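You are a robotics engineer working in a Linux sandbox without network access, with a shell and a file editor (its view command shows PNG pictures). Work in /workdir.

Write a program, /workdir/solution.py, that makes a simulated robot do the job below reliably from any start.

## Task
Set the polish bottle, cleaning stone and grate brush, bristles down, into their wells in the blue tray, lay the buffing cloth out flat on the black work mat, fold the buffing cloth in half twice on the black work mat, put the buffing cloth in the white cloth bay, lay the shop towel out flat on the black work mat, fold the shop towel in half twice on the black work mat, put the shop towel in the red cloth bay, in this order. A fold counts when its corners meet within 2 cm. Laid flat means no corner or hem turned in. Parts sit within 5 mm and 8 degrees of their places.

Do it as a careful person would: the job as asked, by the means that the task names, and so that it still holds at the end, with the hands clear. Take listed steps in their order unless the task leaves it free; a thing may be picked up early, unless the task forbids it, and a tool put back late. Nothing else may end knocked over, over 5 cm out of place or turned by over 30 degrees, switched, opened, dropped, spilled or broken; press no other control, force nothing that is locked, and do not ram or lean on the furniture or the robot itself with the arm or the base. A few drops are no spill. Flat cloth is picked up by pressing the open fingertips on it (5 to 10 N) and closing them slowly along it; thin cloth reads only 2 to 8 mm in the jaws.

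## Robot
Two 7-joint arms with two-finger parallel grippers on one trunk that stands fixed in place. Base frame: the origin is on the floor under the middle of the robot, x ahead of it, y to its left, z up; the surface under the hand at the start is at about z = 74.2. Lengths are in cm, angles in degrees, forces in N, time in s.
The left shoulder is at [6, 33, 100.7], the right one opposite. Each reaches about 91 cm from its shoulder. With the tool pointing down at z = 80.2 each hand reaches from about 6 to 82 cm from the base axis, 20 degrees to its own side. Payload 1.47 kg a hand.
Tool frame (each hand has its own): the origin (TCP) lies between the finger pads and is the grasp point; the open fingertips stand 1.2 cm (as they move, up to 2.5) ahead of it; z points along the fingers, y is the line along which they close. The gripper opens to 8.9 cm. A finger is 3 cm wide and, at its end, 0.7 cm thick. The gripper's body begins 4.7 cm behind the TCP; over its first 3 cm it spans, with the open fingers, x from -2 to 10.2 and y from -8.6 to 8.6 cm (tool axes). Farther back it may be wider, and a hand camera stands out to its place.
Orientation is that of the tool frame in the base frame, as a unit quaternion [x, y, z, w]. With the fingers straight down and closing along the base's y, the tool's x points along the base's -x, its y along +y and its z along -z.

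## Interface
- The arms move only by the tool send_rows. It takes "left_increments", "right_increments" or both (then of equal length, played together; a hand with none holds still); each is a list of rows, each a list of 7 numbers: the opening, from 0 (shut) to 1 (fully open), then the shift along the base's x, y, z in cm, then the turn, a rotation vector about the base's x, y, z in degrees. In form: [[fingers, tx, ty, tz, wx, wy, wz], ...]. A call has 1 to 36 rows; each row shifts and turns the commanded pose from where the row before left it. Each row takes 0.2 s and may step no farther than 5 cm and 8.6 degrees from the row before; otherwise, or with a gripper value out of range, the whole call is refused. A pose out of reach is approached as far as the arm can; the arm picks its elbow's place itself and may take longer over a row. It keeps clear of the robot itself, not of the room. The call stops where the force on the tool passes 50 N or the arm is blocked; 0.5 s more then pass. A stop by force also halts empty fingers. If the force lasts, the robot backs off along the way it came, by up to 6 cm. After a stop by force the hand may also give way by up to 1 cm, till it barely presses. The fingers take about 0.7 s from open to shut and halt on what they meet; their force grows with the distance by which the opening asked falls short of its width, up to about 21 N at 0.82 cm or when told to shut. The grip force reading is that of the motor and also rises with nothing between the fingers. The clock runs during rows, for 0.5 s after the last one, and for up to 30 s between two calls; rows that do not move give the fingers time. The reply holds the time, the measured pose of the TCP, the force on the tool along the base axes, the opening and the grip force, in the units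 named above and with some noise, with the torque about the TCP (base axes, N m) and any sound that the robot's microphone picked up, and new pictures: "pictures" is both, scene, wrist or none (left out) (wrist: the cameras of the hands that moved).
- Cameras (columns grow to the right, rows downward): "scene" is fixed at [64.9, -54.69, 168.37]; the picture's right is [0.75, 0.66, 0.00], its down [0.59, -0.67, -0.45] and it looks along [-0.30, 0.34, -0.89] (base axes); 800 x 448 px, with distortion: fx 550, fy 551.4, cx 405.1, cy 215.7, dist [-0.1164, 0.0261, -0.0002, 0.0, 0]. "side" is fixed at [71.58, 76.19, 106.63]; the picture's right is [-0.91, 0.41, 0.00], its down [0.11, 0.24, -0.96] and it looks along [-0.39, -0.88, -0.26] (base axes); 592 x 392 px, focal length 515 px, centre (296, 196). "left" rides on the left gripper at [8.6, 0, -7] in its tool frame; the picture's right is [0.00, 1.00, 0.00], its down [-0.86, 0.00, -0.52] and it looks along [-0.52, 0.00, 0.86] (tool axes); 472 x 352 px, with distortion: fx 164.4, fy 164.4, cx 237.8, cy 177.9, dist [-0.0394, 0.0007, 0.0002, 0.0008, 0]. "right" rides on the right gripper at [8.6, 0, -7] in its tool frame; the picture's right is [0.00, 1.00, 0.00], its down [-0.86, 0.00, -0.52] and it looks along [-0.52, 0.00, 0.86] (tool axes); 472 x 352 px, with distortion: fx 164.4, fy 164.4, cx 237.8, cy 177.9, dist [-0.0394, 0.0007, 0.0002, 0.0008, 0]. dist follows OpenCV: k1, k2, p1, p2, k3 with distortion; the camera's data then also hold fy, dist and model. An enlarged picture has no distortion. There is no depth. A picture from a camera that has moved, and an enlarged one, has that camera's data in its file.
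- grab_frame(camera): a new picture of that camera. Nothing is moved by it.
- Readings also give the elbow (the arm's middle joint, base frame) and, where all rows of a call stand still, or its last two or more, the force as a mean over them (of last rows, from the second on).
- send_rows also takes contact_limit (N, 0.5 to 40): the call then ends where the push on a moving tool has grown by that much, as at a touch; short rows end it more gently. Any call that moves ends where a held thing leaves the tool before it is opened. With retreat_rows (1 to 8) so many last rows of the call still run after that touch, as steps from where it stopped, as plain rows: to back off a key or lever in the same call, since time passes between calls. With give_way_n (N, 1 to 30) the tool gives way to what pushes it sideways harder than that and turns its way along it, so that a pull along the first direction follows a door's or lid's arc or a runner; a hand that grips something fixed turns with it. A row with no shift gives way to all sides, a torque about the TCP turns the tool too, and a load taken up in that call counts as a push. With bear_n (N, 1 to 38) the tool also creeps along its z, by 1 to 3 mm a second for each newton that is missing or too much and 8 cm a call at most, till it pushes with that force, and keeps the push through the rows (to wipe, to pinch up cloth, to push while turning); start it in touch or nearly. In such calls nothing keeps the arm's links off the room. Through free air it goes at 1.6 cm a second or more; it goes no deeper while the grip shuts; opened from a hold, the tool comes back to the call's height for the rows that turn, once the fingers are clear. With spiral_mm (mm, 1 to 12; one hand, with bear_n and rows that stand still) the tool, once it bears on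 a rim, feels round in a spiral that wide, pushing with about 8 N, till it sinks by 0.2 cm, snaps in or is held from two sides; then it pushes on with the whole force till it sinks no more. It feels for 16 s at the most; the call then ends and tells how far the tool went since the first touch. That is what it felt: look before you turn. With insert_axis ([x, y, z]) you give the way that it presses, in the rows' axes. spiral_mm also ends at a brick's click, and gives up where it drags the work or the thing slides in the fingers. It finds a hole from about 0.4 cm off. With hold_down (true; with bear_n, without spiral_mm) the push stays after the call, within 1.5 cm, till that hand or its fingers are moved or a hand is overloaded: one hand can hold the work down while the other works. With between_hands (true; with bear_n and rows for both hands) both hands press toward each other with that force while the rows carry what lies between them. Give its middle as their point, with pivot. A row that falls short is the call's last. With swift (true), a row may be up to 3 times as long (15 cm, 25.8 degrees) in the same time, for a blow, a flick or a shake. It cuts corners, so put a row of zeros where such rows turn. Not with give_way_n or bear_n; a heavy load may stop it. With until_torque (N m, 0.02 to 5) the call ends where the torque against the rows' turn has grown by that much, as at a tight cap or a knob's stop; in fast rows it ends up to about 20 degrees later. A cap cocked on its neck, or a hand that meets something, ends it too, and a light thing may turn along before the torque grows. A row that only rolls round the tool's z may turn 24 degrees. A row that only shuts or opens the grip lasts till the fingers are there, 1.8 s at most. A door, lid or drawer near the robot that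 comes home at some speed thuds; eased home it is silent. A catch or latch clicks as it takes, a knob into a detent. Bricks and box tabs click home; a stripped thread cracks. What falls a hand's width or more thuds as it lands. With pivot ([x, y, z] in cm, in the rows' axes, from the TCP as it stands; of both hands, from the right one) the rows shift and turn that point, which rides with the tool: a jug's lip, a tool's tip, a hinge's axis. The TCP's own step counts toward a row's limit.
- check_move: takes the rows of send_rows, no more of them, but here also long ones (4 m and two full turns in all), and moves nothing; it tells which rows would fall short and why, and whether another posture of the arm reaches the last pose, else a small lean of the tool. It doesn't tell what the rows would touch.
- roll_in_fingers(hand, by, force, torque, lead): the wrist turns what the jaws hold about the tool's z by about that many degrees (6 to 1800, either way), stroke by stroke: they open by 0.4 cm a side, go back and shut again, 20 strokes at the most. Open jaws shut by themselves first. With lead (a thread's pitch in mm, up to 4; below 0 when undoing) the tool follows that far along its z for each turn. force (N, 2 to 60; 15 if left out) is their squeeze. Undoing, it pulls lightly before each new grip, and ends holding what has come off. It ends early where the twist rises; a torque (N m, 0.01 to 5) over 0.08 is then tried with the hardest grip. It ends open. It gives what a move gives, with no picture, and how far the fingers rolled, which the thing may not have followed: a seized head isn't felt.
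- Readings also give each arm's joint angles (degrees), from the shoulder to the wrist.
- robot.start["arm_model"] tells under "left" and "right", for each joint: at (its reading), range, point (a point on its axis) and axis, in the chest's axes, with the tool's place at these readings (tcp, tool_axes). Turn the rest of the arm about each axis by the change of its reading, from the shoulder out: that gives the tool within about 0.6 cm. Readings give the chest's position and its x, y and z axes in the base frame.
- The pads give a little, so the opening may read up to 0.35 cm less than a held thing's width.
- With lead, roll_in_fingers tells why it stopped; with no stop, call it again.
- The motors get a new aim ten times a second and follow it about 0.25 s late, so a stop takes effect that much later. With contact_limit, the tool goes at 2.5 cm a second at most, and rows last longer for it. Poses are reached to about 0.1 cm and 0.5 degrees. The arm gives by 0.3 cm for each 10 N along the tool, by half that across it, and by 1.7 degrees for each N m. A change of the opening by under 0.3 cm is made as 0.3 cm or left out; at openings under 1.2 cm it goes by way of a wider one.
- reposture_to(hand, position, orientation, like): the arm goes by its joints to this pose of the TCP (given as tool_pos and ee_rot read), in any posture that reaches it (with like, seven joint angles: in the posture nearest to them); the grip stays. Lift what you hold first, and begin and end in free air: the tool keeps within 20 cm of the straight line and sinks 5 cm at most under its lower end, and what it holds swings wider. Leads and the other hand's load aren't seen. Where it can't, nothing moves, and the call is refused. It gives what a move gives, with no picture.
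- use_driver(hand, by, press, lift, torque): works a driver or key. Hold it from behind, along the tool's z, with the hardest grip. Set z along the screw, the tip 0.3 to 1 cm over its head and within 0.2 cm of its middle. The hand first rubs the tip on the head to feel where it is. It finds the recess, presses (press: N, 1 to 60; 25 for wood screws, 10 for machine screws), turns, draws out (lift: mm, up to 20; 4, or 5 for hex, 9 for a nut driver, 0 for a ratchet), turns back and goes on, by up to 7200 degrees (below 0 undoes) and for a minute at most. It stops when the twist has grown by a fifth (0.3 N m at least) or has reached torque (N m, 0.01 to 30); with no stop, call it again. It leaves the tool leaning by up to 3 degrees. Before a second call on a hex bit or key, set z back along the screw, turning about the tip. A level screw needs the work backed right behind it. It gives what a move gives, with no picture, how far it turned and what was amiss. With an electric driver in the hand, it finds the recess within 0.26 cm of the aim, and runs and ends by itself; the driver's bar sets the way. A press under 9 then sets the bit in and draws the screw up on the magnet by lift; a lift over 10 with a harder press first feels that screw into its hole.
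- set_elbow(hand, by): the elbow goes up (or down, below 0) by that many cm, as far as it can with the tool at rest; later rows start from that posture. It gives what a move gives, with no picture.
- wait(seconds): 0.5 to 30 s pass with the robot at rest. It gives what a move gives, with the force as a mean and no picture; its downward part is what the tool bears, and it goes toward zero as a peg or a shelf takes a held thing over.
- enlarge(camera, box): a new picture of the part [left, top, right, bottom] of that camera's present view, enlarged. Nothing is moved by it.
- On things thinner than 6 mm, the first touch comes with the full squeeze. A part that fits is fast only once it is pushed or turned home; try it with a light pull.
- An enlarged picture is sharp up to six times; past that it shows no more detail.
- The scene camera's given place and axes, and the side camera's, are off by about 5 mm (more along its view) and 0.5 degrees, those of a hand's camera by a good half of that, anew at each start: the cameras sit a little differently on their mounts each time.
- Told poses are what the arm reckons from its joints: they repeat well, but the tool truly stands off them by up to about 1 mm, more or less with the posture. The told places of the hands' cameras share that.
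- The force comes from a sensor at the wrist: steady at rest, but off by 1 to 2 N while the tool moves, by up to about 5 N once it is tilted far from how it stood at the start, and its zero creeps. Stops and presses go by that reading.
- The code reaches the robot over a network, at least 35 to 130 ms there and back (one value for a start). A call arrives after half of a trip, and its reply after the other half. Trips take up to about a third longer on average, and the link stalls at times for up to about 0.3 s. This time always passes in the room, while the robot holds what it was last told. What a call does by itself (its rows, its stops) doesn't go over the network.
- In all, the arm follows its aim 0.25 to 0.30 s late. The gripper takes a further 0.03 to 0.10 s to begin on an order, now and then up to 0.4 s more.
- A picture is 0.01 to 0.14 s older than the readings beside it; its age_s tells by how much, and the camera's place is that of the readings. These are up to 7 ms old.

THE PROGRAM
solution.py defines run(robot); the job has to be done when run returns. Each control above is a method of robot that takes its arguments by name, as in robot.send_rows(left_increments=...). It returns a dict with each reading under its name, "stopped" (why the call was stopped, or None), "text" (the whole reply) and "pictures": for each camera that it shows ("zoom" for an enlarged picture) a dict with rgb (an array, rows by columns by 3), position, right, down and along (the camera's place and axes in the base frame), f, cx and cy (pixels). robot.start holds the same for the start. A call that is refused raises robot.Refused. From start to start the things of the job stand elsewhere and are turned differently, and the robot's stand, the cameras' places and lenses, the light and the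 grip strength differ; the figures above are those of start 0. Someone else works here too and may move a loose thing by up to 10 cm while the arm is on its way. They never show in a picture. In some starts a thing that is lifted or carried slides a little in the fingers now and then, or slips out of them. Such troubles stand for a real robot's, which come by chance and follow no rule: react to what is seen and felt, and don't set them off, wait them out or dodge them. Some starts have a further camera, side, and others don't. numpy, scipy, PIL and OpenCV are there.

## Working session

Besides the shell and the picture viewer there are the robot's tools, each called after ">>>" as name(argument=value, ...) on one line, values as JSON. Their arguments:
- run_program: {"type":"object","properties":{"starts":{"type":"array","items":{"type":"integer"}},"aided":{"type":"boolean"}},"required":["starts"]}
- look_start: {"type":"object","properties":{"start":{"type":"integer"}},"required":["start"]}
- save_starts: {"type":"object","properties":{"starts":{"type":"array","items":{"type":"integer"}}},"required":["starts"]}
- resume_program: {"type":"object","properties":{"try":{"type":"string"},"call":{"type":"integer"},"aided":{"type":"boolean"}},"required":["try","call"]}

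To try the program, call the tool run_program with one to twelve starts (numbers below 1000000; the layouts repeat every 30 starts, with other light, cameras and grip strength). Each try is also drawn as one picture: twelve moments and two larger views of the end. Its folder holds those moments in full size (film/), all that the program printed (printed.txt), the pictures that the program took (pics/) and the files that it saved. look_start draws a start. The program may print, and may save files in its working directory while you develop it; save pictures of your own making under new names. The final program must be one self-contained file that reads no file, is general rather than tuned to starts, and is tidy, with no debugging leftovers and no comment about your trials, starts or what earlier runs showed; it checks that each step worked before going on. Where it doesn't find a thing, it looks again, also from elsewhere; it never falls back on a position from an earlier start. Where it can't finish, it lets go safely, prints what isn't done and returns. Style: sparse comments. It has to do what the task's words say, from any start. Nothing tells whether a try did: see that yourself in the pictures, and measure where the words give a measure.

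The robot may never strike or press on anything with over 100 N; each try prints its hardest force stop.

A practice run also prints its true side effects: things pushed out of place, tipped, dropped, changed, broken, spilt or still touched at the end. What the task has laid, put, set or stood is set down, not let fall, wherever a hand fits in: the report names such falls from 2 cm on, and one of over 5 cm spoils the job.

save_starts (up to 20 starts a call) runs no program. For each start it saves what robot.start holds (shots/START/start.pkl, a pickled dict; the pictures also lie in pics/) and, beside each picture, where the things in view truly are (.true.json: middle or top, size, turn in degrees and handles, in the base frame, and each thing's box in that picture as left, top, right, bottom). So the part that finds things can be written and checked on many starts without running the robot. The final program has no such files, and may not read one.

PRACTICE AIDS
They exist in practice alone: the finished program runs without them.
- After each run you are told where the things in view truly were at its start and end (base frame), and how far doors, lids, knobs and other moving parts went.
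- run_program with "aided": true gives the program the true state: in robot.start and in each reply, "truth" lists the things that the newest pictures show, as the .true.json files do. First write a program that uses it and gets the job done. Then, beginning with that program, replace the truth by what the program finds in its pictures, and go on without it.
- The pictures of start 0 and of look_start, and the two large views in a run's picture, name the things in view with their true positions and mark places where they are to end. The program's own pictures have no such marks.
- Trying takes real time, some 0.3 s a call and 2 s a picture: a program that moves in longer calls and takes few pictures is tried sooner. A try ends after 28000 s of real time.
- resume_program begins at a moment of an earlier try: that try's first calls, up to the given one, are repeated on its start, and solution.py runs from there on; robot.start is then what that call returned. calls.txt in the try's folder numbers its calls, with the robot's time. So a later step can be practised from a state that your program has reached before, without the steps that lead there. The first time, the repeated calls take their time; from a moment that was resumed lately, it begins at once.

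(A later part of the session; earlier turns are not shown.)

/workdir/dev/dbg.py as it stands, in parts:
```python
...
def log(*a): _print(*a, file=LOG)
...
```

```bash
cd /workdir; cat > dev/sl.sh <<'F'
# sl.sh run_start 'from' 'to' width
sed -n "/$2/,/$3/p" /workdir/runs/$1/log.txt | grep -v "^STATE\|CLOSE2\|^TAG\| look \| zoom " | sed -E "s/ ey [-0-9]+ j7 [-0-9]+ J\[[^]]*\]//g; s/\[area[^)]*\)/../; s/ +/ /g; s/\[ /[/g; s/, /,/g; s/ send//" | cut -c1-${4:-170}
F
sh dev/sl.sh 098_start6 'green flat' 'green fold1'; sh dev/sl.sh 098_start12 'green flat' 'green fold1' | grep "true\|RESULT"; sh dev/sl.sh 098_start18 'green flat' 'green fold1' | grep "true\|RESULT"
```

```text
RESULT green flat #248 open 1.0 top 75.6 [[27.5,3.3,74.3],[28.1,-24.1,74.7],[55.9,-24.0,74.3],[55.5,3.8,74.3]]
RESULT seen area 752 sides [28. 28.1 28.3 27.6] gaps [0. 0.5 0.4 0.2] corners [[28.0,-24.2],[56.0,-24.4],[55.5,3.7],[27.2,3.4]]
first_fold (shop towel ..
learn (shop towel ..
 #249 t416.4 l [53.55 -6.9 92.09] F[-0.5,-0.2,0.0] op 0.0 gf 22.5 r [53.88 -30.85 92.01] F[0.1,-0.3,-0.4] op 0.0 gf 22.3 
 #254 t418.2 r [31.89 -30.81 91.97] F[-0.6,0.0,-0.4] op 0.0 gf 22.6 
crimp (shop towel ..
 #257 t422.3 r [29.77 -22.33 81.84] F[-0.2,-0.3,-0.7] op 0.0 gf 22.1 
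pinch ({right:[[29.68 -24.22] yaw 1]})
 #258 t423.3 r [29.67 -24.08 77.42] F[-0.6,-0.3,-0.3] op 3.0 gf 0.1 
 #259 t424.5 r [29.65 -24.11 76.93] F[-0.5,-0.3,-0.5] op 3.0 gf 0.1 
 #260 t427.5 {'bear_n': 6} r [29.77 -22.94 76.85] F[0.9,-0.2,4.3] op 0.4 gf 2.3 
 #261 t429.0 r [29.62 -23.02 76.89] F[0.0,-0.3,-0.2] op 0.79 gf 0.0 
 #262 t430.0 r [29.63 -23. 76.89] F[0.1,-0.1,0.0] op 0.16 gf 20.8 
 true [[27.5,3.3,74.3],[28.5,-23.0,75.5],[55.4,-24.2,74.3],[55.4,3.7,74.3]] d [26.3 27. 27.9 27.9 39.2 37.9] open 0.98 top 75.6
RESULT hook curl op 0.16 0.0 gf 20.8
 #264 t431.5 r [29.67 -23.42 84.02] F[0.2,-0.4,-0.8] op 1.8 gf 0.1 
aim (shop towel ..
 #265 t435.2 l [54.06 2. 85.95] F[-0.3,-0.4,-0.1] op 0.0 gf 22.7 r [54.64 -22.63 85.94] F[-0.2,-0.2,-0.3] op 1.8 gf 0.0 
 true [[27.5,3.3,74.3],[28.0,-23.5,75.0],[55.4,-24.2,74.3],[55.4,3.7,74.3]] d [26.8 27.4 27.9 27.9 39.2 38.6] open 0.98 top 75.6
 -> aim {right:[[55.45 -22.67] yaw -89] left:[[55.3 2. ] yaw 271]}
pinch ({right:[[55.45 -22.67] yaw -89] left:[[55.3 2. ] yaw 271]})
 #268 t436.6 l [54.36 2.01 77.34] F[-0.2,-0.5,0.4] op 4.63 gf 0.1 r [54.53 -22.68 77.35] F[0.2,-0.3,-0.6] op 4.63 gf 0.2 
 #269 t437.8 l [54.29 1.95 76.71] F[-0.5,-0.4,0.2] op 4.63 gf 0.0 r [54.41 -22.69 76.75] F[-0.1,-0.4,-0.5] op 4.6 gf 0.0 
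 #270 t440.9 {'bear_n': 6} l [52.64 1.86 76.81] F[2.3,-0.7,4.9] op 0.65 gf 2.2 r [52.72 -22.66 76.81] F[0.4,-1.3,4.7] op 0.65 gf 1.0 
 #271 t441.9 l [52.5 1.9 76.8] F[1.9,-0.9,2.7] op 0.65 gf 1.7 r [52.65 -22.64 76.82] F[1.2,-1.0,1.9] op 0.6 gf 0.0 
 #272 t442.9 l [52.45 1.95 76.79] F[0.6,-1.1,2.5] op 0.24 gf 27.8 r [52.57 -22.63 76.82] F[1.1,-0.5,1.5] op 0.24 gf 28.1 
 #273 t444.1 l [50.89 1.93 79.62] F[-0.5,-0.4,0.0] op 0.24 gf 27.1 r [51.06 -22.71 79.77] F[-0.2,-0.4,-0.4] op 0.24 gf 28.3 
tighten (1.50)
 #274 t445.5 {'contact_limit': 2} l [50.89 2.05 79.7 ] F[-0.2,-2.1,0.2] op 0.24 gf 27.5 r [51.05 -22.84 79.79] F[-0.5,1.4,-0.7] op 0.24 gf 27.9 5 (left hand): the force o
 #275 t446.5 l [50.9 2.07 79.7 ] F[-0.2,-1.8,0.1] op 0.24 gf 27.3 r [51.06 -22.8 79.8 ] F[-0.2,1.0,-0.7] op 0.24 gf 28.4 
 -> tighten 12.44
 #276 t450.3 l [29.55 2.05 78.23] F[-0.3,-1.9,0.1] op 0.24 gf 27.5 r [30.87 -22.79 78.28] F[-0.3,0.4,-1.0] op 0.24 gf 28.1 
 #277 t454.1 l [25.77 2.01 82.02] F[-0.6,-0.9,-0.2] op 2.44 gf 0.1 r [26.97 -22.83 82.02] F[0.1,-0.4,-0.1] op 2.4 gf 0.0 
inspect (shop towel)
 #278 t456.7 l [39.95 1.78 94.04] F[-0.5,-0.8,-0.1] op 2.44 gf 0.0 r [40.09 -22.24 93.9 ] F[-0.1,-0.5,-0.8] op 2.4 gf 0.0 
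 true [[27.5,3.4,74.3],[27.9,-23.6,74.7],[30.1,-24.2,75.6],[31.4,3.6,74.7]] d [27. 2.5 27.8 3.9 27.8 27.4] open 0.47 top 76.1
 -> inspect [area 347 corners [[27.7,-24.5],[41.6,-24.8],[40.9,3.5],[27.2,3.5]] sides [13.93 28.33 13.65 27.99] gaps [0.61 0.49 0.36 0.22]]
RESULT green fold1 #280 [2.2,-0.6,0.9] [3.9,0.2,0.4] max 3.9
RESULT green flat #265 open 1.0 top 75.5 [[34.9,13.6,74.3],[35.2,-14.0,74.6],[63.3,-14.1,74.3],[62.9,13.7,74.3]]
RESULT seen area 757 sides [28.3 27.9 28.5 27.8] gaps [0.1 0.3 0.5 0.2] corners [[35.0,-14.2],[63.3,-14.4],[63.3,13.6],[34.8,13.6]]
 true [[34.9,13.6,74.3],[35.5,-12.6,75.3],[63.0,-14.2,74.3],[62.9,13.7,74.3]] d [26.2 27.6 27.9 28. 39.5 38. ] open 0.99 top 75.6
RESULT hook curl op 0.2 0.0 gf 13.4
 true [[34.9,13.6,74.3],[35.4,-13.4,75.1],[63.0,-14.2,74.3],[62.9,13.7,74.3]] d [27. 27.6 27.9 28. 39.5 38.6] open 1.0 top 75.5
 true [[35.0,13.6,74.3],[35.4,-13.7,74.5],[36.2,-13.8,75.9],[36.1,13.7,75.9]] d [27.3 1.6 27.5 1.9 27.5 27.4] open 0.51 top 76.0
RESULT green fold1 #297 [0.8,-0.1,1.4] [1.1,0.1,1.6] max 1.9
RESULT green flat #250 open 1.0 top 75.5 [[35.1,13.5,74.3],[35.5,-14.2,74.6],[63.6,-14.1,74.3],[63.3,13.6,74.3]]
RESULT seen area 749 sides [28.2 27.9 28.5 27.9] gaps [0.1 0.3 0.3 0.2] corners [[35.4,-14.4],[63.6,-14.4],[63.6,13.5],[35.1,13.5]]
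 true [[35.0,13.3,74.3],[36.0,-13.1,75.5],[62.9,-14.4,74.3],[63.1,13.5,74.3]] d [26.4 27. 27.9 28.1 39.3 38. ] open 0.97 top 75.5
RESULT hook curl op 0.17 0.0 gf 21.7
 true [[35.0,13.3,74.3],[35.5,-13.7,75.0],[62.8,-14.4,74.3],[63.1,13.5,74.3]] d [27. 27.3 27.9 28.1 39.2 38.8] open 0.98 top 75.3
 true [[35.1,13.4,74.3],[35.4,-13.9,74.4],[36.1,-13.8,75.9],[35.1,12.9,75.3]] d [27.3 1.7 26.7 1.1 27.3 26.8] open 0.5 top 75.9
RESULT green fold1 #282 [0.7,0.1,1.5] [0.0,-0.5,1.0] max 1.7
```

```bash
cd /workdir; sed -n '/yellow scooped/,/PRINT/p' runs/098_start16/log.txt | head -14| grep "#" | sed -E 's/ +/ /g' | cut -c1-250; echo; sh dev/sl.sh 098_start17 'hook left op 0.25' 'xxxx' 200 | head -34
```

```text
RESULT yellow scooped #203 c0 [28.3,15.0,74.4] rel [[0.5,-1.5,1.3],[-0.6,0.2,0.9],[0.2,-0.3,0.1]] max 2.1 xy 2.0
 #204 t343.0 send l [42.05 37.9 98.05] F[0.4, 0.4, 0.1] op 0.0 gf 22.8 ey 38 j7 2 J[22, -24, -26, 136, -11] 
 #205 t347.2 send r [ 34.08 11.75 104.03] F[0.2, 0.2, -0.3] op 0.29 gf 28.2 ey -29 j7 -98 J[175, -33, -97, 91, -33] 
 #206 t351.0 send r [ 34.12 11.8 104.05] F[0.1, 0.1, 0.0] op 0.29 gf 28.1 ey -29 j7 29 J[175, -32, -98, 91, -32] 
 #208 t354.4 send r [ 38.09 -19.56 104.14] F[0.2, 0.0, 0.0] op 0.25 gf 28.1 ey -51 j7 96 J[88, -44, -47, 128, -31] 14 (right hand): the arm was blocked (forearm on something o the right forearm leant on something, up to 27 N
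RESULT yellow scooped #234 c0 [45.5,-13.8,74.3] rel [[-5.5,0.2,1.3],[-4.5,-1.1,1.1],[-2.1,-0.1,0.9]] max 5.7 xy 5.5
 #235 t399.7 send l [41.86 38.03 97.92] F[0.1, 0.5, 0.3] op 0.0 gf 22.7 ey 37 j7 -1 J[15, -23, -20, 136, -8] 
 #236 t403.9 send r [ 42.23 -1.1 103.8 ] F[-0.1, 0.0, 0.0] op 0.32 gf 27.7 ey -28 j7 -109 J[97, 2, -56, 104, 2] 
 #237 t407.1 send r [ 42.26 -1.07 103.76] F[0.2, -0.1, 0.1] op 0.32 gf 27.7 ey -28 j7 -10 J[94, 2, -53, 104, 2] 
 #238 t409.0 repo {'hand': 'right', 'position': [42.26, -1.07, 103.76], 'orientation': [0.906, 0.424, -0.004, 0.003], 'like': [41.366650754177805, np.float64(1.2579495568827304), 0, 103.7, 0, 75.7, -10.0]} r [ 42.24 -1.07 103.72] F[0.1, 0.1, -0.1] op
 #239 t413.2 send r [ 40.09 -35.24 104.12] F[0.1, 0.3, -0.1] op 0.32 gf 27.5 ey -42 j7 102 J[36, -32, -31, 129, -16] 
 #240 t414.5 repo {'hand': 'right', 'position': [40.09, -35.24, 104.12], 'orientation': [0.708, -0.706, 0.001, 0.006], 'like': [-3.7594107570243573, np.float64(-27.486716701781262), 0, 129.4, 0, 79.7, 102.2]} r [ 40.09 -35.29 104.12] F[0.1, 0.1, 0.1]

RESULT hook left op 0.25 0.29 gf 27.9
 #329 t579.1 l [48.13 -21.92 78.17] F[-0.3,-0.5,0.8] op 0.29 gf 24.0 r [36.68 -22.26 80.25] F[1.1,0.4,-0.5] op 0.25 gf 28.2 left hand out of reach,approached as far as the arm can: row 2 (row 2: the a
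PRINT shop towel: a hand fell short of its place
lay_down ()
 #330 t581.1 l [48.22 -21.87 79.68] F[0.3,-0.2,0.8] op 1.76 gf 0.1 r [35.94 -22.2 83.22] F[0.1,0.2,0.3] op 1.8 gf 0.1 left hand out of reach,approached as far as the arm can: row 4 (row 4: the arm is 
PRINT While letting go: a hand fell short of its place
back_off ()
 #331 t583.4 l [48.15 -21.73 82.67] F[0.2,-0.5,0.1] op 2.95 gf 0.0 left hand out of reach,approached as far as the arm can: row 2 (row 2: the arm is stretched; short by 3.2 cm and 0.0 degrees)
PRINT While backing off: a hand fell short of its place
 #332 t585.8 r [35.99 -22.15 96. ] F[0.0,0.3,0.0] op 8.89 gf 0.1 
 #333 t587.2 l [48.03 -21.52 84.87] F[0.2,-0.2,0.5] op 8.89 gf 0.2 left hand out of reach,approached as far as the arm can: row 1 (row 1: the arm is stretched; short by 1.2 cm and 0.0 degrees)
PRINT While backing off: a hand fell short of its place
inspect (shop towel)
 #334 t589.7 l [46.51 -12.13 91.94] F[2.1,-0.8,4.8] op 8.89 gf 0.0 r [37.21 -20.3 95.76] F[-0.9,2.1,-0.5] op 8.89 gf 0.1 9 (right hand): the force on the tool passed its limit at 68
PRINT shop towel: stopped in row 9 (right hand): the force on the tool passed its limit at 68 N (the readings are from after the stop) (hand on the other arm); the commanded pose is now the measured o
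lay_down ()
inspect (shop towel)
 #335 t591.0 l [46.36 -9.21 92.61] F[1.0,-0.6,5.2] op 8.89 gf 0.2 r [37.28 -18.99 95.73] F[-2.3,2.7,0.1] op 8.89 gf 0.1 4 (left hand): the force on the tool passed its limit at 71 
PRINT shop towel: stopped in row 4 (left hand): the force on the tool passed its limit at 71 N (the readings are from after the stop) (hand on the other arm); the commanded pose is now the measured on
lay_down ()
inspect (shop towel)
 #336 t592.3 l [45.67 -7.64 93.29] F[0.5,-0.1,8.3] op 8.89 gf 0.0 r [37.37 -18.15 95.64] F[-1.4,2.1,-1.8] op 8.89 gf 0.0 4 (right hand): the force on the tool passed its limit at 80
PRINT shop towel: stopped in row 4 (right hand): the force on the tool passed its limit at 80 N (the readings are from after the stop) (hand on the other arm); the commanded pose is now the measured o
```

```bash
cd /workdir; ls; wc -l src/*.py; cat src/p0_head.py; cat src/p1_vision.py
```

```text
dev
pics
runs
shots
solution.py
src
start0
view
   44 src/p0_head.py
  270 src/p1_vision.py
   46 src/p2_things.py
  144 src/p3_body.py
  335 src/p4_parts.py
  107 src/p5_sheets.py
  460 src/p6_cloth.py
 1406 total
"""Packs the grill care kit: three parts into their wells, two cloths folded twice into their bays."""
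from collections import Counter

import cv2
import numpy as np
from scipy.spatial.transform import Rotation

HANDS = ('left', 'right')
TABLE, MAT, STRIP, WELL_FLOOR, TRAY_TOP = 74.0, 74.2, 76.35, 74.4, 77.0
UP = np.array([0., 0., 1.])


class Trouble(Exception):
    """A step could not be done."""


def vec(*v):
    return np.hstack(v).astype(float)


def norm(v):
    return float(np.linalg.norm(v))


def unit(v):
    return np.asarray(v, float) / max(norm(v), 1e-9)


def bearing(v):
    return float(np.degrees(np.arctan2(v[1], v[0])))


def toward(angle):
    return vec(np.cos(np.radians(angle)), np.sin(np.radians(angle)))


def turn(*rotvec):
    return Rotation.from_rotvec(vec(*rotvec), degrees=True).as_matrix()


def wrap(angle, period=360):
    return (angle + period / 2) % period - period / 2


# ---------------------------------------------------------------- pictures

class Mount:
    """What is learnt about one camera: its offset from the told place, and its colour cast."""

    def __init__(self):
        self.offset = np.zeros(6)
        self.white = None


class View:
    def __init__(self, picture, mount, opening=None):
        self.mount, self.opening = mount, opening
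        self.told_axes = np.array([picture[k] for k in ('right', 'down', 'along')], float)
        self.told_place = vec(picture['position'])
        self.focal = vec(picture['f'], picture.get('fy') or picture['f'])
        self.centre = vec(picture['cx'], picture['cy']) - .5
        self.dist = picture.get('dist')
        self.rgb = cv2.GaussianBlur(np.asarray(picture['rgb'], np.float32)[..., :3], (0, 0), .6) + 4
        if mount.white is None:
            mount.white = self.neutral()
        self.rgb /= mount.white

    @property
    def place(self):
        return self.told_place + self.mount.offset[:3] @ self.told_axes

    @property
    def axes(self):
        return turn(self.mount.offset[3:]) @ self.told_axes

    def neutral(self):
        """The cast of the grey table and the black mat, which fill most of the work area."""
        rgb, seen = self.plan(Grid((25, -45), (70, 45), 1), TABLE)
        tint = np.log(rgb[seen] / rgb[seen][:, 1:2])
        mode = vec(.1, 0, -.1)
        for radius in (.4, .25, .15, .1, .1):
            near = np.linalg.norm(tint - mode, axis=1) < radius
            mode = np.median(tint[near], axis=0) if near.any() else mode
        return np.exp(mode).astype(np.float32)

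    def project(self, points):
        """Pixels of these points, and whether they are in view and clear of the own hand."""
        q = (np.asarray(points, float) - self.place) @ self.axes.T
        depth = np.maximum(q[..., 2], 1e-3)
        x, y = np.clip(q[..., 0] / depth, -2, 2), np.clip(q[..., 1] / depth, -2, 2)
        seen = q[..., 2] > 1
        if self.opening is not None:
            gap = (self.opening / 2 - .2) / 13
            seen &= (y < .08 + .08 * (self.opening / 8.9) ** 3) | ((np.abs(x) < gap) & (y < .6))
        if self.dist is not None:
            k1, k2, p1, p2, k3 = self.dist
            r2 = x * x + y * y
            k = 1 + r2 * (k1 + r2 * (k2 + r2 * k3))
            x, y = x * k + 2 * p1 * x * y + p2 * (r2 + 2 * x * x), y * k + p1 * (r2 + 2 * y * y) + 2 * p2 * x * y
        uv = np.stack([x, y], -1) * self.focal + self.centre
        seen &= ((uv > 1) & (uv < vec(self.rgb.shape[1::-1]) - 2)).all(-1)
        return uv, seen

    def sample(self, uv):
        return cv2.remap(self.rgb, uv.astype(np.float32), None, cv2.INTER_LINEAR, borderMode=cv2.BORDER_REPLICATE)

    def plan(self, grid, z):
        """The picture as seen from straight above, true for things at height z."""
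        uv, seen = self.project(np.dstack([grid.xy, np.full(grid.shape, z)]))
        return self.sample(uv), seen


class Grid:
    """Cells over the table; rows run along x, columns along y."""

    def __init__(self, low, high, cell):
        self.low, self.cell = vec(low), cell
        self.xy = np.dstack(np.meshgrid(*(np.arange(a, b, cell) for a, b in zip(low, high)), indexing='ij'))
        self.shape = self.xy.shape[:2]


def ramp(v, a, b):
    return np.clip((v - a) / (b - a), 0, 1)


def colour(name, rgb):
    """How surely each pixel has that colour, from 0 to 1, whatever its brightness."""
    red, blue = np.log(rgb[..., 0] / rgb[..., 1]), np.log(rgb[..., 2] / rgb[..., 1])
    if name == 'red':
        return ramp(red, .5, .7)
    if name == 'blue':
        return ramp(blue - red, .3, .5)
    if name == 'tan':
        return ramp(red, .06, .12) * ramp(red, .5, .4) * ramp(blue, -.15, -.25) * ramp(blue, -.85, -.7)
    if name == 'yellow':
        return ramp(blue, -.45, -.68) * ramp(red, -.1, 0)
    if name == 'green':
        return ramp(red + blue, -.18, -.38) * ramp(red, -.02, -.12) * ramp(blue, .05, -.05)
    return ramp(np.hypot(red, blue), .25, .12)


# ---------------------------------------------------------------- rigid things

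def rectangle(length, width, centre=(0, 0)):
    return np.array([[1, 1], [-1, 1], [-1, -1], [1, -1]]) * vec(length, width) / 2 + centre


def circle(radius, centre=(0, 0), sides=16):
    return np.array([toward(a) for a in np.arange(sides) * 360 / sides]) * radius + centre


def layers(*rings):
    return np.vstack([np.c_[ring, np.full(len(ring), z)] for ring, z in rings])


def box_faces(*size):
    square = layers((rectangle(1, 1), .5))
    return [np.roll(square * (1, 1, side), k, 1) * size for k in range(3) for side in (1, -1)]


class Pose:
    def __init__(self, place, axes):
        self.place, self.axes = vec(place), np.asarray(axes, float)

    def apply(self, points):
        return points @ self.axes.T + self.place

    def moved(self, step):
        return Pose(self.place + step[:3], turn(step[3:]) @ self.axes)


class Model:
    """A thing as convex solids, seen by their silhouettes, as faces of a box, and as flat rings that are dark inside."""

    def __init__(self, solids=(), rings=(), faces=(), spacing=.35):
        self.solids, self.rings, self.faces, self.spacing = solids, rings, faces, spacing

    def outline(self, view, pose, floor=0):
        """Points on the visible edges, their outward directions in the picture, and whether the outside is brighter."""
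        eye = (view.place - pose.place) @ pose.axes
        loops = [(ring, 1, None) for ring in self.rings]
        loops += [(face, 0, None) for face in self.faces if unit(eye - face.mean(0)) @ unit(face.mean(0)) > .15]
        hulls = []
        for solid in self.solids:
            uv = view.project(pose.apply(solid))[0].astype(np.float32)
            order = cv2.convexHull(uv, returnPoints=False)[:, 0]
            loops.append((solid[order], 0, list(hulls)))
            hulls.append(uv[order])
        out = []
        for loop, sign, covers in loops:
            loop = np.vstack([loop, loop[:1]])
            along = np.r_[0, np.cumsum(np.linalg.norm(np.diff(loop, axis=0), axis=1))]
            marks = np.arange(self.spacing / 2, along[-1], self.spacing)
            points, ahead = (np.stack([np.interp(marks + d, along, c) for c in loop.T], 1) for d in (0, .02))
            uv, seen = view.project(pose.apply(points))
            normal = (view.project(pose.apply(ahead))[0] - uv)[:, ::-1] * (1, -1)
            normal /= np.maximum(np.linalg.norm(normal, axis=1, keepdims=True), 1e-9)
            normal *= np.sign(((uv - uv.mean(0)) * normal).sum())
            for cover in covers or ():
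                seen &= np.array([cv2.pointPolygonTest(cover, tuple(p), True) < -1 for p in uv.tolist()])
            above = pose.apply(points)[:, 2] > floor
            seen &= above
            out.append((points[seen], normal[seen], np.full(seen.sum(), sign), above.sum()))
        points, normals, signs, counts = zip(*out)
        return np.vstack(points), np.vstack(normals), np.hstack(signs), sum(counts)


def find_edges(view, uv, normals, signs, reach):
    """Offsets, in pixels along the normals, to the nearest clear edges, and how clear they are."""
    steps = np.arange(-np.ceil(2 * reach) - 2, np.ceil(2 * reach) + 3) / 2
    lines = uv[:, None] + steps[None, :, None] * normals[:, None]
    profile = sum(view.sample(lines + k * normals[:, None, ::-1] * (1, -1)) for k in (-1.5, 0, 1.5))
    level = cv2.blur(profile.mean(-1), (13, 1))[:, 1:-1]
    slope = (profile[:, 2:] - profile[:, :-2]) / level[..., None]
    steps = steps[1:-1]
    signs = signs[:, None]
    strength = np.where(signs == 0, np.sqrt((slope ** 2).mean(-1)), np.maximum(signs * slope.mean(-1), 0))
    before, here, after = strength[:, :-2], strength[:, 1:-1], strength[:, 2:]
    merit = np.tanh(here / .08) * np.exp(-.7 * (steps[1:-1] / reach) ** 2) * ((here >= before) & (here > after))
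    rows, best = np.arange(len(uv)), merit.argmax(1)
    a, b, c = before[rows, best], here[rows, best], after[rows, best]
    offsets = steps[1:-1][best] + np.clip((a - c) / np.minimum(2 * (a - 2 * b + c), -1e-9), -.5, .5) / 2
    return offsets, np.tanh((b / .035) ** 2) * (merit[rows, best] > 0)


ON_TABLE = vec(3, 3, .001, .001, .001, 30)
HELD_STILL = np.full(6, .001)
MOUNT_PLAY = vec(.3, .3, .3, .3, .3, .3)


def fit(views, model, pose, freedom=ON_TABLE, reaches=(.7, .4, .25, .15), mount=None, floor=0):
    """Draws a pose, and a camera's offset if its mount is given, onto the edges; also tells the share of edges met."""
    spread = vec(freedom, MOUNT_PLAY if mount else [])
    state = vec(np.zeros(6), mount.offset if mount else [])

    def pixels(view, points, state):
        if mount:
            mount.offset = state[6:]
        return view.project(pose.moved(state[:6]).apply(points))[0]

    met = 0
    for reach in reaches:
        slopes, gaps, weights, scales, wanted = [], [], [], [], 0
        for view in views:
            points, normals, signs, count = model.outline(view, pose.moved(state[:6]), floor)
            if len(points) <= .2 * count:
                continue
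            wanted += max(len(points), .7 * count)
            scale = max(reach * view.focal[0] / norm(pose.place - view.place), 1.5)
            uv = pixels(view, points, state)
            gap, weight = find_edges(view, uv, normals, signs, scale)
            slopes.append(np.stack([((pixels(view, points, state + d) - uv) * normals).sum(1) / .01
                                    for d in np.eye(len(state)) * .01], 1))
            pixels(view, points, state)
            gaps.append(gap), weights.append(weight), scales.append(np.full(len(gap), scale / 2))
        if not wanted:
            return pose, 0
        slopes, gaps, weights, scales = np.vstack(slopes), np.hstack(gaps), np.hstack(weights), np.hstack(scales)
        step = np.zeros(len(state))
        for _ in range(5):
            w = weights / (1 + ((gaps - slopes @ step) / scales) ** 2) ** 2
            step = np.linalg.solve(slopes.T * w @ slopes + np.diag(spread ** -2.), slopes.T @ (w * gaps) - state / spread ** 2)
        state = state + step
        hits = weights * np.exp(-((gaps - slopes @ step) / scales) ** 2 / 2)
        facing = np.stack([(slopes[:, :2] @ toward(a)) ** 2 for a in range(0, 180, 10)]) / ((slopes[:, :2] ** 2).sum(1) + 1e-9)
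        met = (hits.sum() + (facing @ hits / (facing.sum(1) + 1e-9)).min() * len(hits)) / 2 / wanted
        if mount:
            mount.offset = state[6:]
    return pose.moved(state[:6]), float(met)


def search(views, grid, z, rings, patches, angles, count=3):
    """The likeliest places and turns of a flat figure at height z: rings show as edges, patches by their colour."""
    plans = [view.plan(grid, z) for view in views]
    share = np.array([seen for _, seen in plans], np.float32)
    share /= np.maximum(share.sum(0), 1)
    edges, tints = np.zeros((18,) + grid.shape, np.float32), {name: 0 for _, name in patches}
    for (rgb, _), weight in zip(plans, share):
        dx, dy = np.gradient(cv2.GaussianBlur(np.log(rgb), (0, 0), .8) / grid.cell, axis=(0, 1))
        power = (dx ** 2 + dy ** 2).mean(-1) + 1e-6
        clear = np.tanh(power / .012)
        crest = clear * weight * power / cv2.dilate(power, np.ones((3, 3)))
        for k, (c, s) in enumerate(map(toward, np.arange(18) * 10.)):
            edges[k] += crest * (((dx * c + dy * s) ** 2).mean(-1) / power) ** 3
        for name in tints:
            tints[name] += weight * colour(name, rgb) * (1 - clear if name == 'grey' else 1)
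    half = int(max(np.abs(shape).max() * 1.2 for shape in list(rings) + [p for p, _ in patches]) / grid.cell) + 3

    def mean_over(image, shape, filled):
        kernel = np.zeros((2 * half + 1,) * 2, np.uint8)
        corners = np.round((shape[:, ::-1] / grid.cell + half) * 16).astype(np.int32)
        if filled:
            cv2.fillPoly(kernel, [corners], 255, cv2.LINE_AA, 4)
        else:
            cv2.polylines(kernel, [corners], False, 255, 1, cv2.LINE_AA, 4)
        return cv2.filter2D(image, -1, kernel / np.float32(kernel.sum()), borderType=cv2.BORDER_CONSTANT)

    best, best_angle = np.full(grid.shape, -np.inf), np.zeros(grid.shape)
    for angle in angles:
        spin = turn(0, 0, angle)[:2, :2].T
        sides = [np.array([a, b]) for ring in rings for a, b in zip(ring @ spin, np.roll(ring @ spin, 1, 0))]
        score = np.mean([np.log(mean_over(edges[round(bearing(s[1] - s[0]) / 10 + 9) % 18], s, False) + .05) for s in sides], 0)
        for shape, name in patches:
            score += np.log(mean_over(tints[name], shape @ spin, True) + .05)
        best_angle[score > best] = angle
        best = np.maximum(best, score)
    found = []
    for _ in range(count):
        at = np.unravel_index(best.argmax(), grid.shape)
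        found.append((grid.xy[at], best_angle[at], float(np.exp(best[at]))))
        best[np.linalg.norm(grid.xy - grid.xy[at], axis=-1) < 2] = -np.inf
    return found
```

```bash
cd /workdir; cat src/p3_body.py
```

```text
# ---------------------------------------------------------------- the arms

SHOULDER = {'left': vec(6, 33), 'right': vec(6, -33)}
SIDE = {'left': 1, 'right': -1}
FULL_WIDTH = 8.9
FINGERS_DOWN = np.diag([-1., 1., -1.])


def tool_axes(yaw, lean=(0, 0)):
    """Yaw 0 has the camera toward the robot; lean is the level vector, in degrees, along which the fingers point."""
    return turn(lean[1], -lean[0], 0) @ turn(0, 0, yaw) @ FINGERS_DOWN


def finger_reach(width):
    """How far the fingertips stand ahead of the TCP."""
    return np.sqrt(5.4 ** 2 - (max(width - 1.9, 0) / 2) ** 2) - 2.88


def spare_reach(hand, place):
    """How much farther the upright tool could go from its shoulder."""
    return np.sqrt(72.3 ** 2 - max(place[2] - 77, 0) ** 2) - norm(place[:2] - SHOULDER[hand])


def reaching_lean(hand, place):
    return unit(place[:2] - SHOULDER[hand]) * np.clip((1 - spare_reach(hand, place)) / .38, 0, 35)


def wrist_yaw(hand, place, yaw, period=360, near=None):
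    """The yaw, among those that differ by the period, that the wrist reaches best."""
    middle = bearing(place[:2] - SHOULDER[hand]) + SIDE[hand] * 172
    options = [yaw + k * period for k in range(-12, 13)]
    allowed = [a for a in options if abs(a - middle) < 168] or [min(options, key=lambda a: abs(a - middle))]
    return min(allowed, key=lambda a: abs(a - (middle if near is None else near)))


class Body:
    def __init__(self, robot):
        self.robot, self.now = robot, robot.start
        self.width = {h: self.opening(h) if self.opening(h) > 5 else 0 for h in HANDS}
        self.mounts = {h: Mount() for h in HANDS}

    def place(self, hand):
        return vec(self.now[hand + '_tool_pos'])

    def axes(self, hand):
        return Rotation.from_quat(self.now[hand + '_ee_rot']).as_matrix()

    def opening(self, hand):
        return self.now[hand + '_opening']

    def force(self, hand):
        return vec(self.now[hand + '_ft_force'])

    def lean(self, hand):
        z = self.axes(hand)[:, 2]
        return unit(z[:2]) * np.degrees(np.arctan2(norm(z[:2]), -z[2]))

    def yaw(self, hand):
        lean = self.lean(hand)
        yaw = bearing(-turn(-lean[1], lean[0], 0) @ self.axes(hand)[:, 0])
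        wound = bearing(self.place(hand)[:2] - SHOULDER[hand]) + SIDE[hand] * (171 + self.now[hand + '_joint angles'][6])
        return wound + wrap(yaw - wound)

    def call(self, control, **arguments):
        try:
            self.now = getattr(self.robot, control)(**arguments)
        except self.robot.Refused as refusal:
            raise Trouble(f'{control} was refused: {refusal}')
        return self.now

    def call_camera(self, control, hand, **arguments):
        return next(iter(getattr(self.robot, control)(camera=hand, **arguments)['pictures'].values()))

    def look(self, hand):
        return View(self.call_camera('grab_frame', hand), self.mounts[hand], self.opening(hand))

    def plan(self, paths, step, spin):
        """Rows for each hand's stations, which may give: to, by, z, yaw, lean, width and the least number of rows."""
        at = {h: dict(to=self.place(h), yaw=self.yaw(h), lean=self.lean(h), width=self.width[h]) for h in paths}
        rows = {h: [] for h in paths}
        for index in range(max(map(len, paths.values()))):
            goal, count = {}, 1
            for h, path in paths.items():
                station = path[index] if index < len(path) else {}
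                g = goal[h] = {key: station.get(key, value) for key, value in at[h].items()}
                g['to'], g['lean'] = vec(g['to']) + station.get('by', 0), vec(g['lean'])
                g['to'][2] = station.get('z', g['to'][2])
                swing = abs(g['yaw'] - at[h]['yaw']) + norm(g['lean'] - at[h]['lean'])
                count = max(count, station.get('rows', 1), int(np.ceil(max(norm(g['to'] - at[h]['to']) / step, swing / spin) - .02)))
            for h, g in goal.items():
                poses = [{key: value + (g[key] - value) * k / count for key, value in at[h].items()} for k in range(count + 1)]
                for a, b in zip(poses, poses[1:]):
                    twist = Rotation.from_matrix(tool_axes(b['yaw'], b['lean']) @ tool_axes(a['yaw'], a['lean']).T)
                    rows[h].append(vec(np.clip(b['width'] / FULL_WIDTH, 0, 1), b['to'] - a['to'], twist.as_rotvec(degrees=True)).tolist())
            at = goal
        return rows, at

    def move(self, paths, step=4.5, spin=8.2, may_empty=False, **options):
        """Moves the hands together; tells whether a touch ended it, and raises Trouble for any other early end."""
        rows, goal = self.plan(paths, step, spin)
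        for first in range(0, max(map(len, rows.values())), 36):
            self.call('send_rows', **{h + '_increments': r[first:first + 36] for h, r in rows.items()}, **options)
            self.width.update({h: r[first:first + 36][-1][0] * FULL_WIDTH for h, r in rows.items()})
            stop = self.now['stopped']
            if stop and 'as much as was asked' in stop:
                return True
            if stop and may_empty and 'left the tool' in stop:
                return False
            if stop:
                raise Trouble(stop)
        free = slice(2) if 'bear_n' in options else slice(3)
        if any(norm((self.place(h) - g['to'])[free]) > 1.2 for h, g in goal.items()):
            raise Trouble('a hand fell short of its place')
        return False

    def go(self, hand, *stations, **options):
        return self.move({hand: stations}, **options)

    def raise_elbow(self, hand, play=35):
        """Brings the arm back into the upright plane through its hand: clear of the walls and of its joints' ends."""
        joints = self.now[hand + '_joint angles']
        if abs(joints[2]) > play or abs(joints[4]) > min(play, 15):
            like = [bearing(self.place(hand)[:2] - SHOULDER[hand]), joints[1] * np.cos(np.radians(joints[2])), 0, joints[3], 0, *joints[5:]]
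            try:
                self.call('reposture_to', hand=hand, position=self.place(hand).tolist(), orientation=self.now[hand + '_ee_rot'], like=like)
            except Trouble as trouble:
                log('REPOSTURE', trouble)

    def fly(self, goals, height=92):
        """Takes empty hands, over everything on the table, to their goals: a place and a yaw each."""
        paths = {}
        for h, (place, yaw) in goals.items():
            here, there = self.place(h), vec(place[:2], max(place[2], height))
            rise = vec(here[:2], max(here[2], height))
            paths[h] = [dict(to=rise, lean=reaching_lean(h, rise)), dict(to=there, yaw=yaw, lean=reaching_lean(h, there))]
            if place[2] < height:
                paths[h].append(dict(to=place, lean=reaching_lean(h, place)))
        if all(self.place(h)[2] > height - .5 for h in goals):
            paths = {h: path[1:] for h, path in paths.items()}
        self.move(paths)
        for h in goals:
            self.raise_elbow(h)
```

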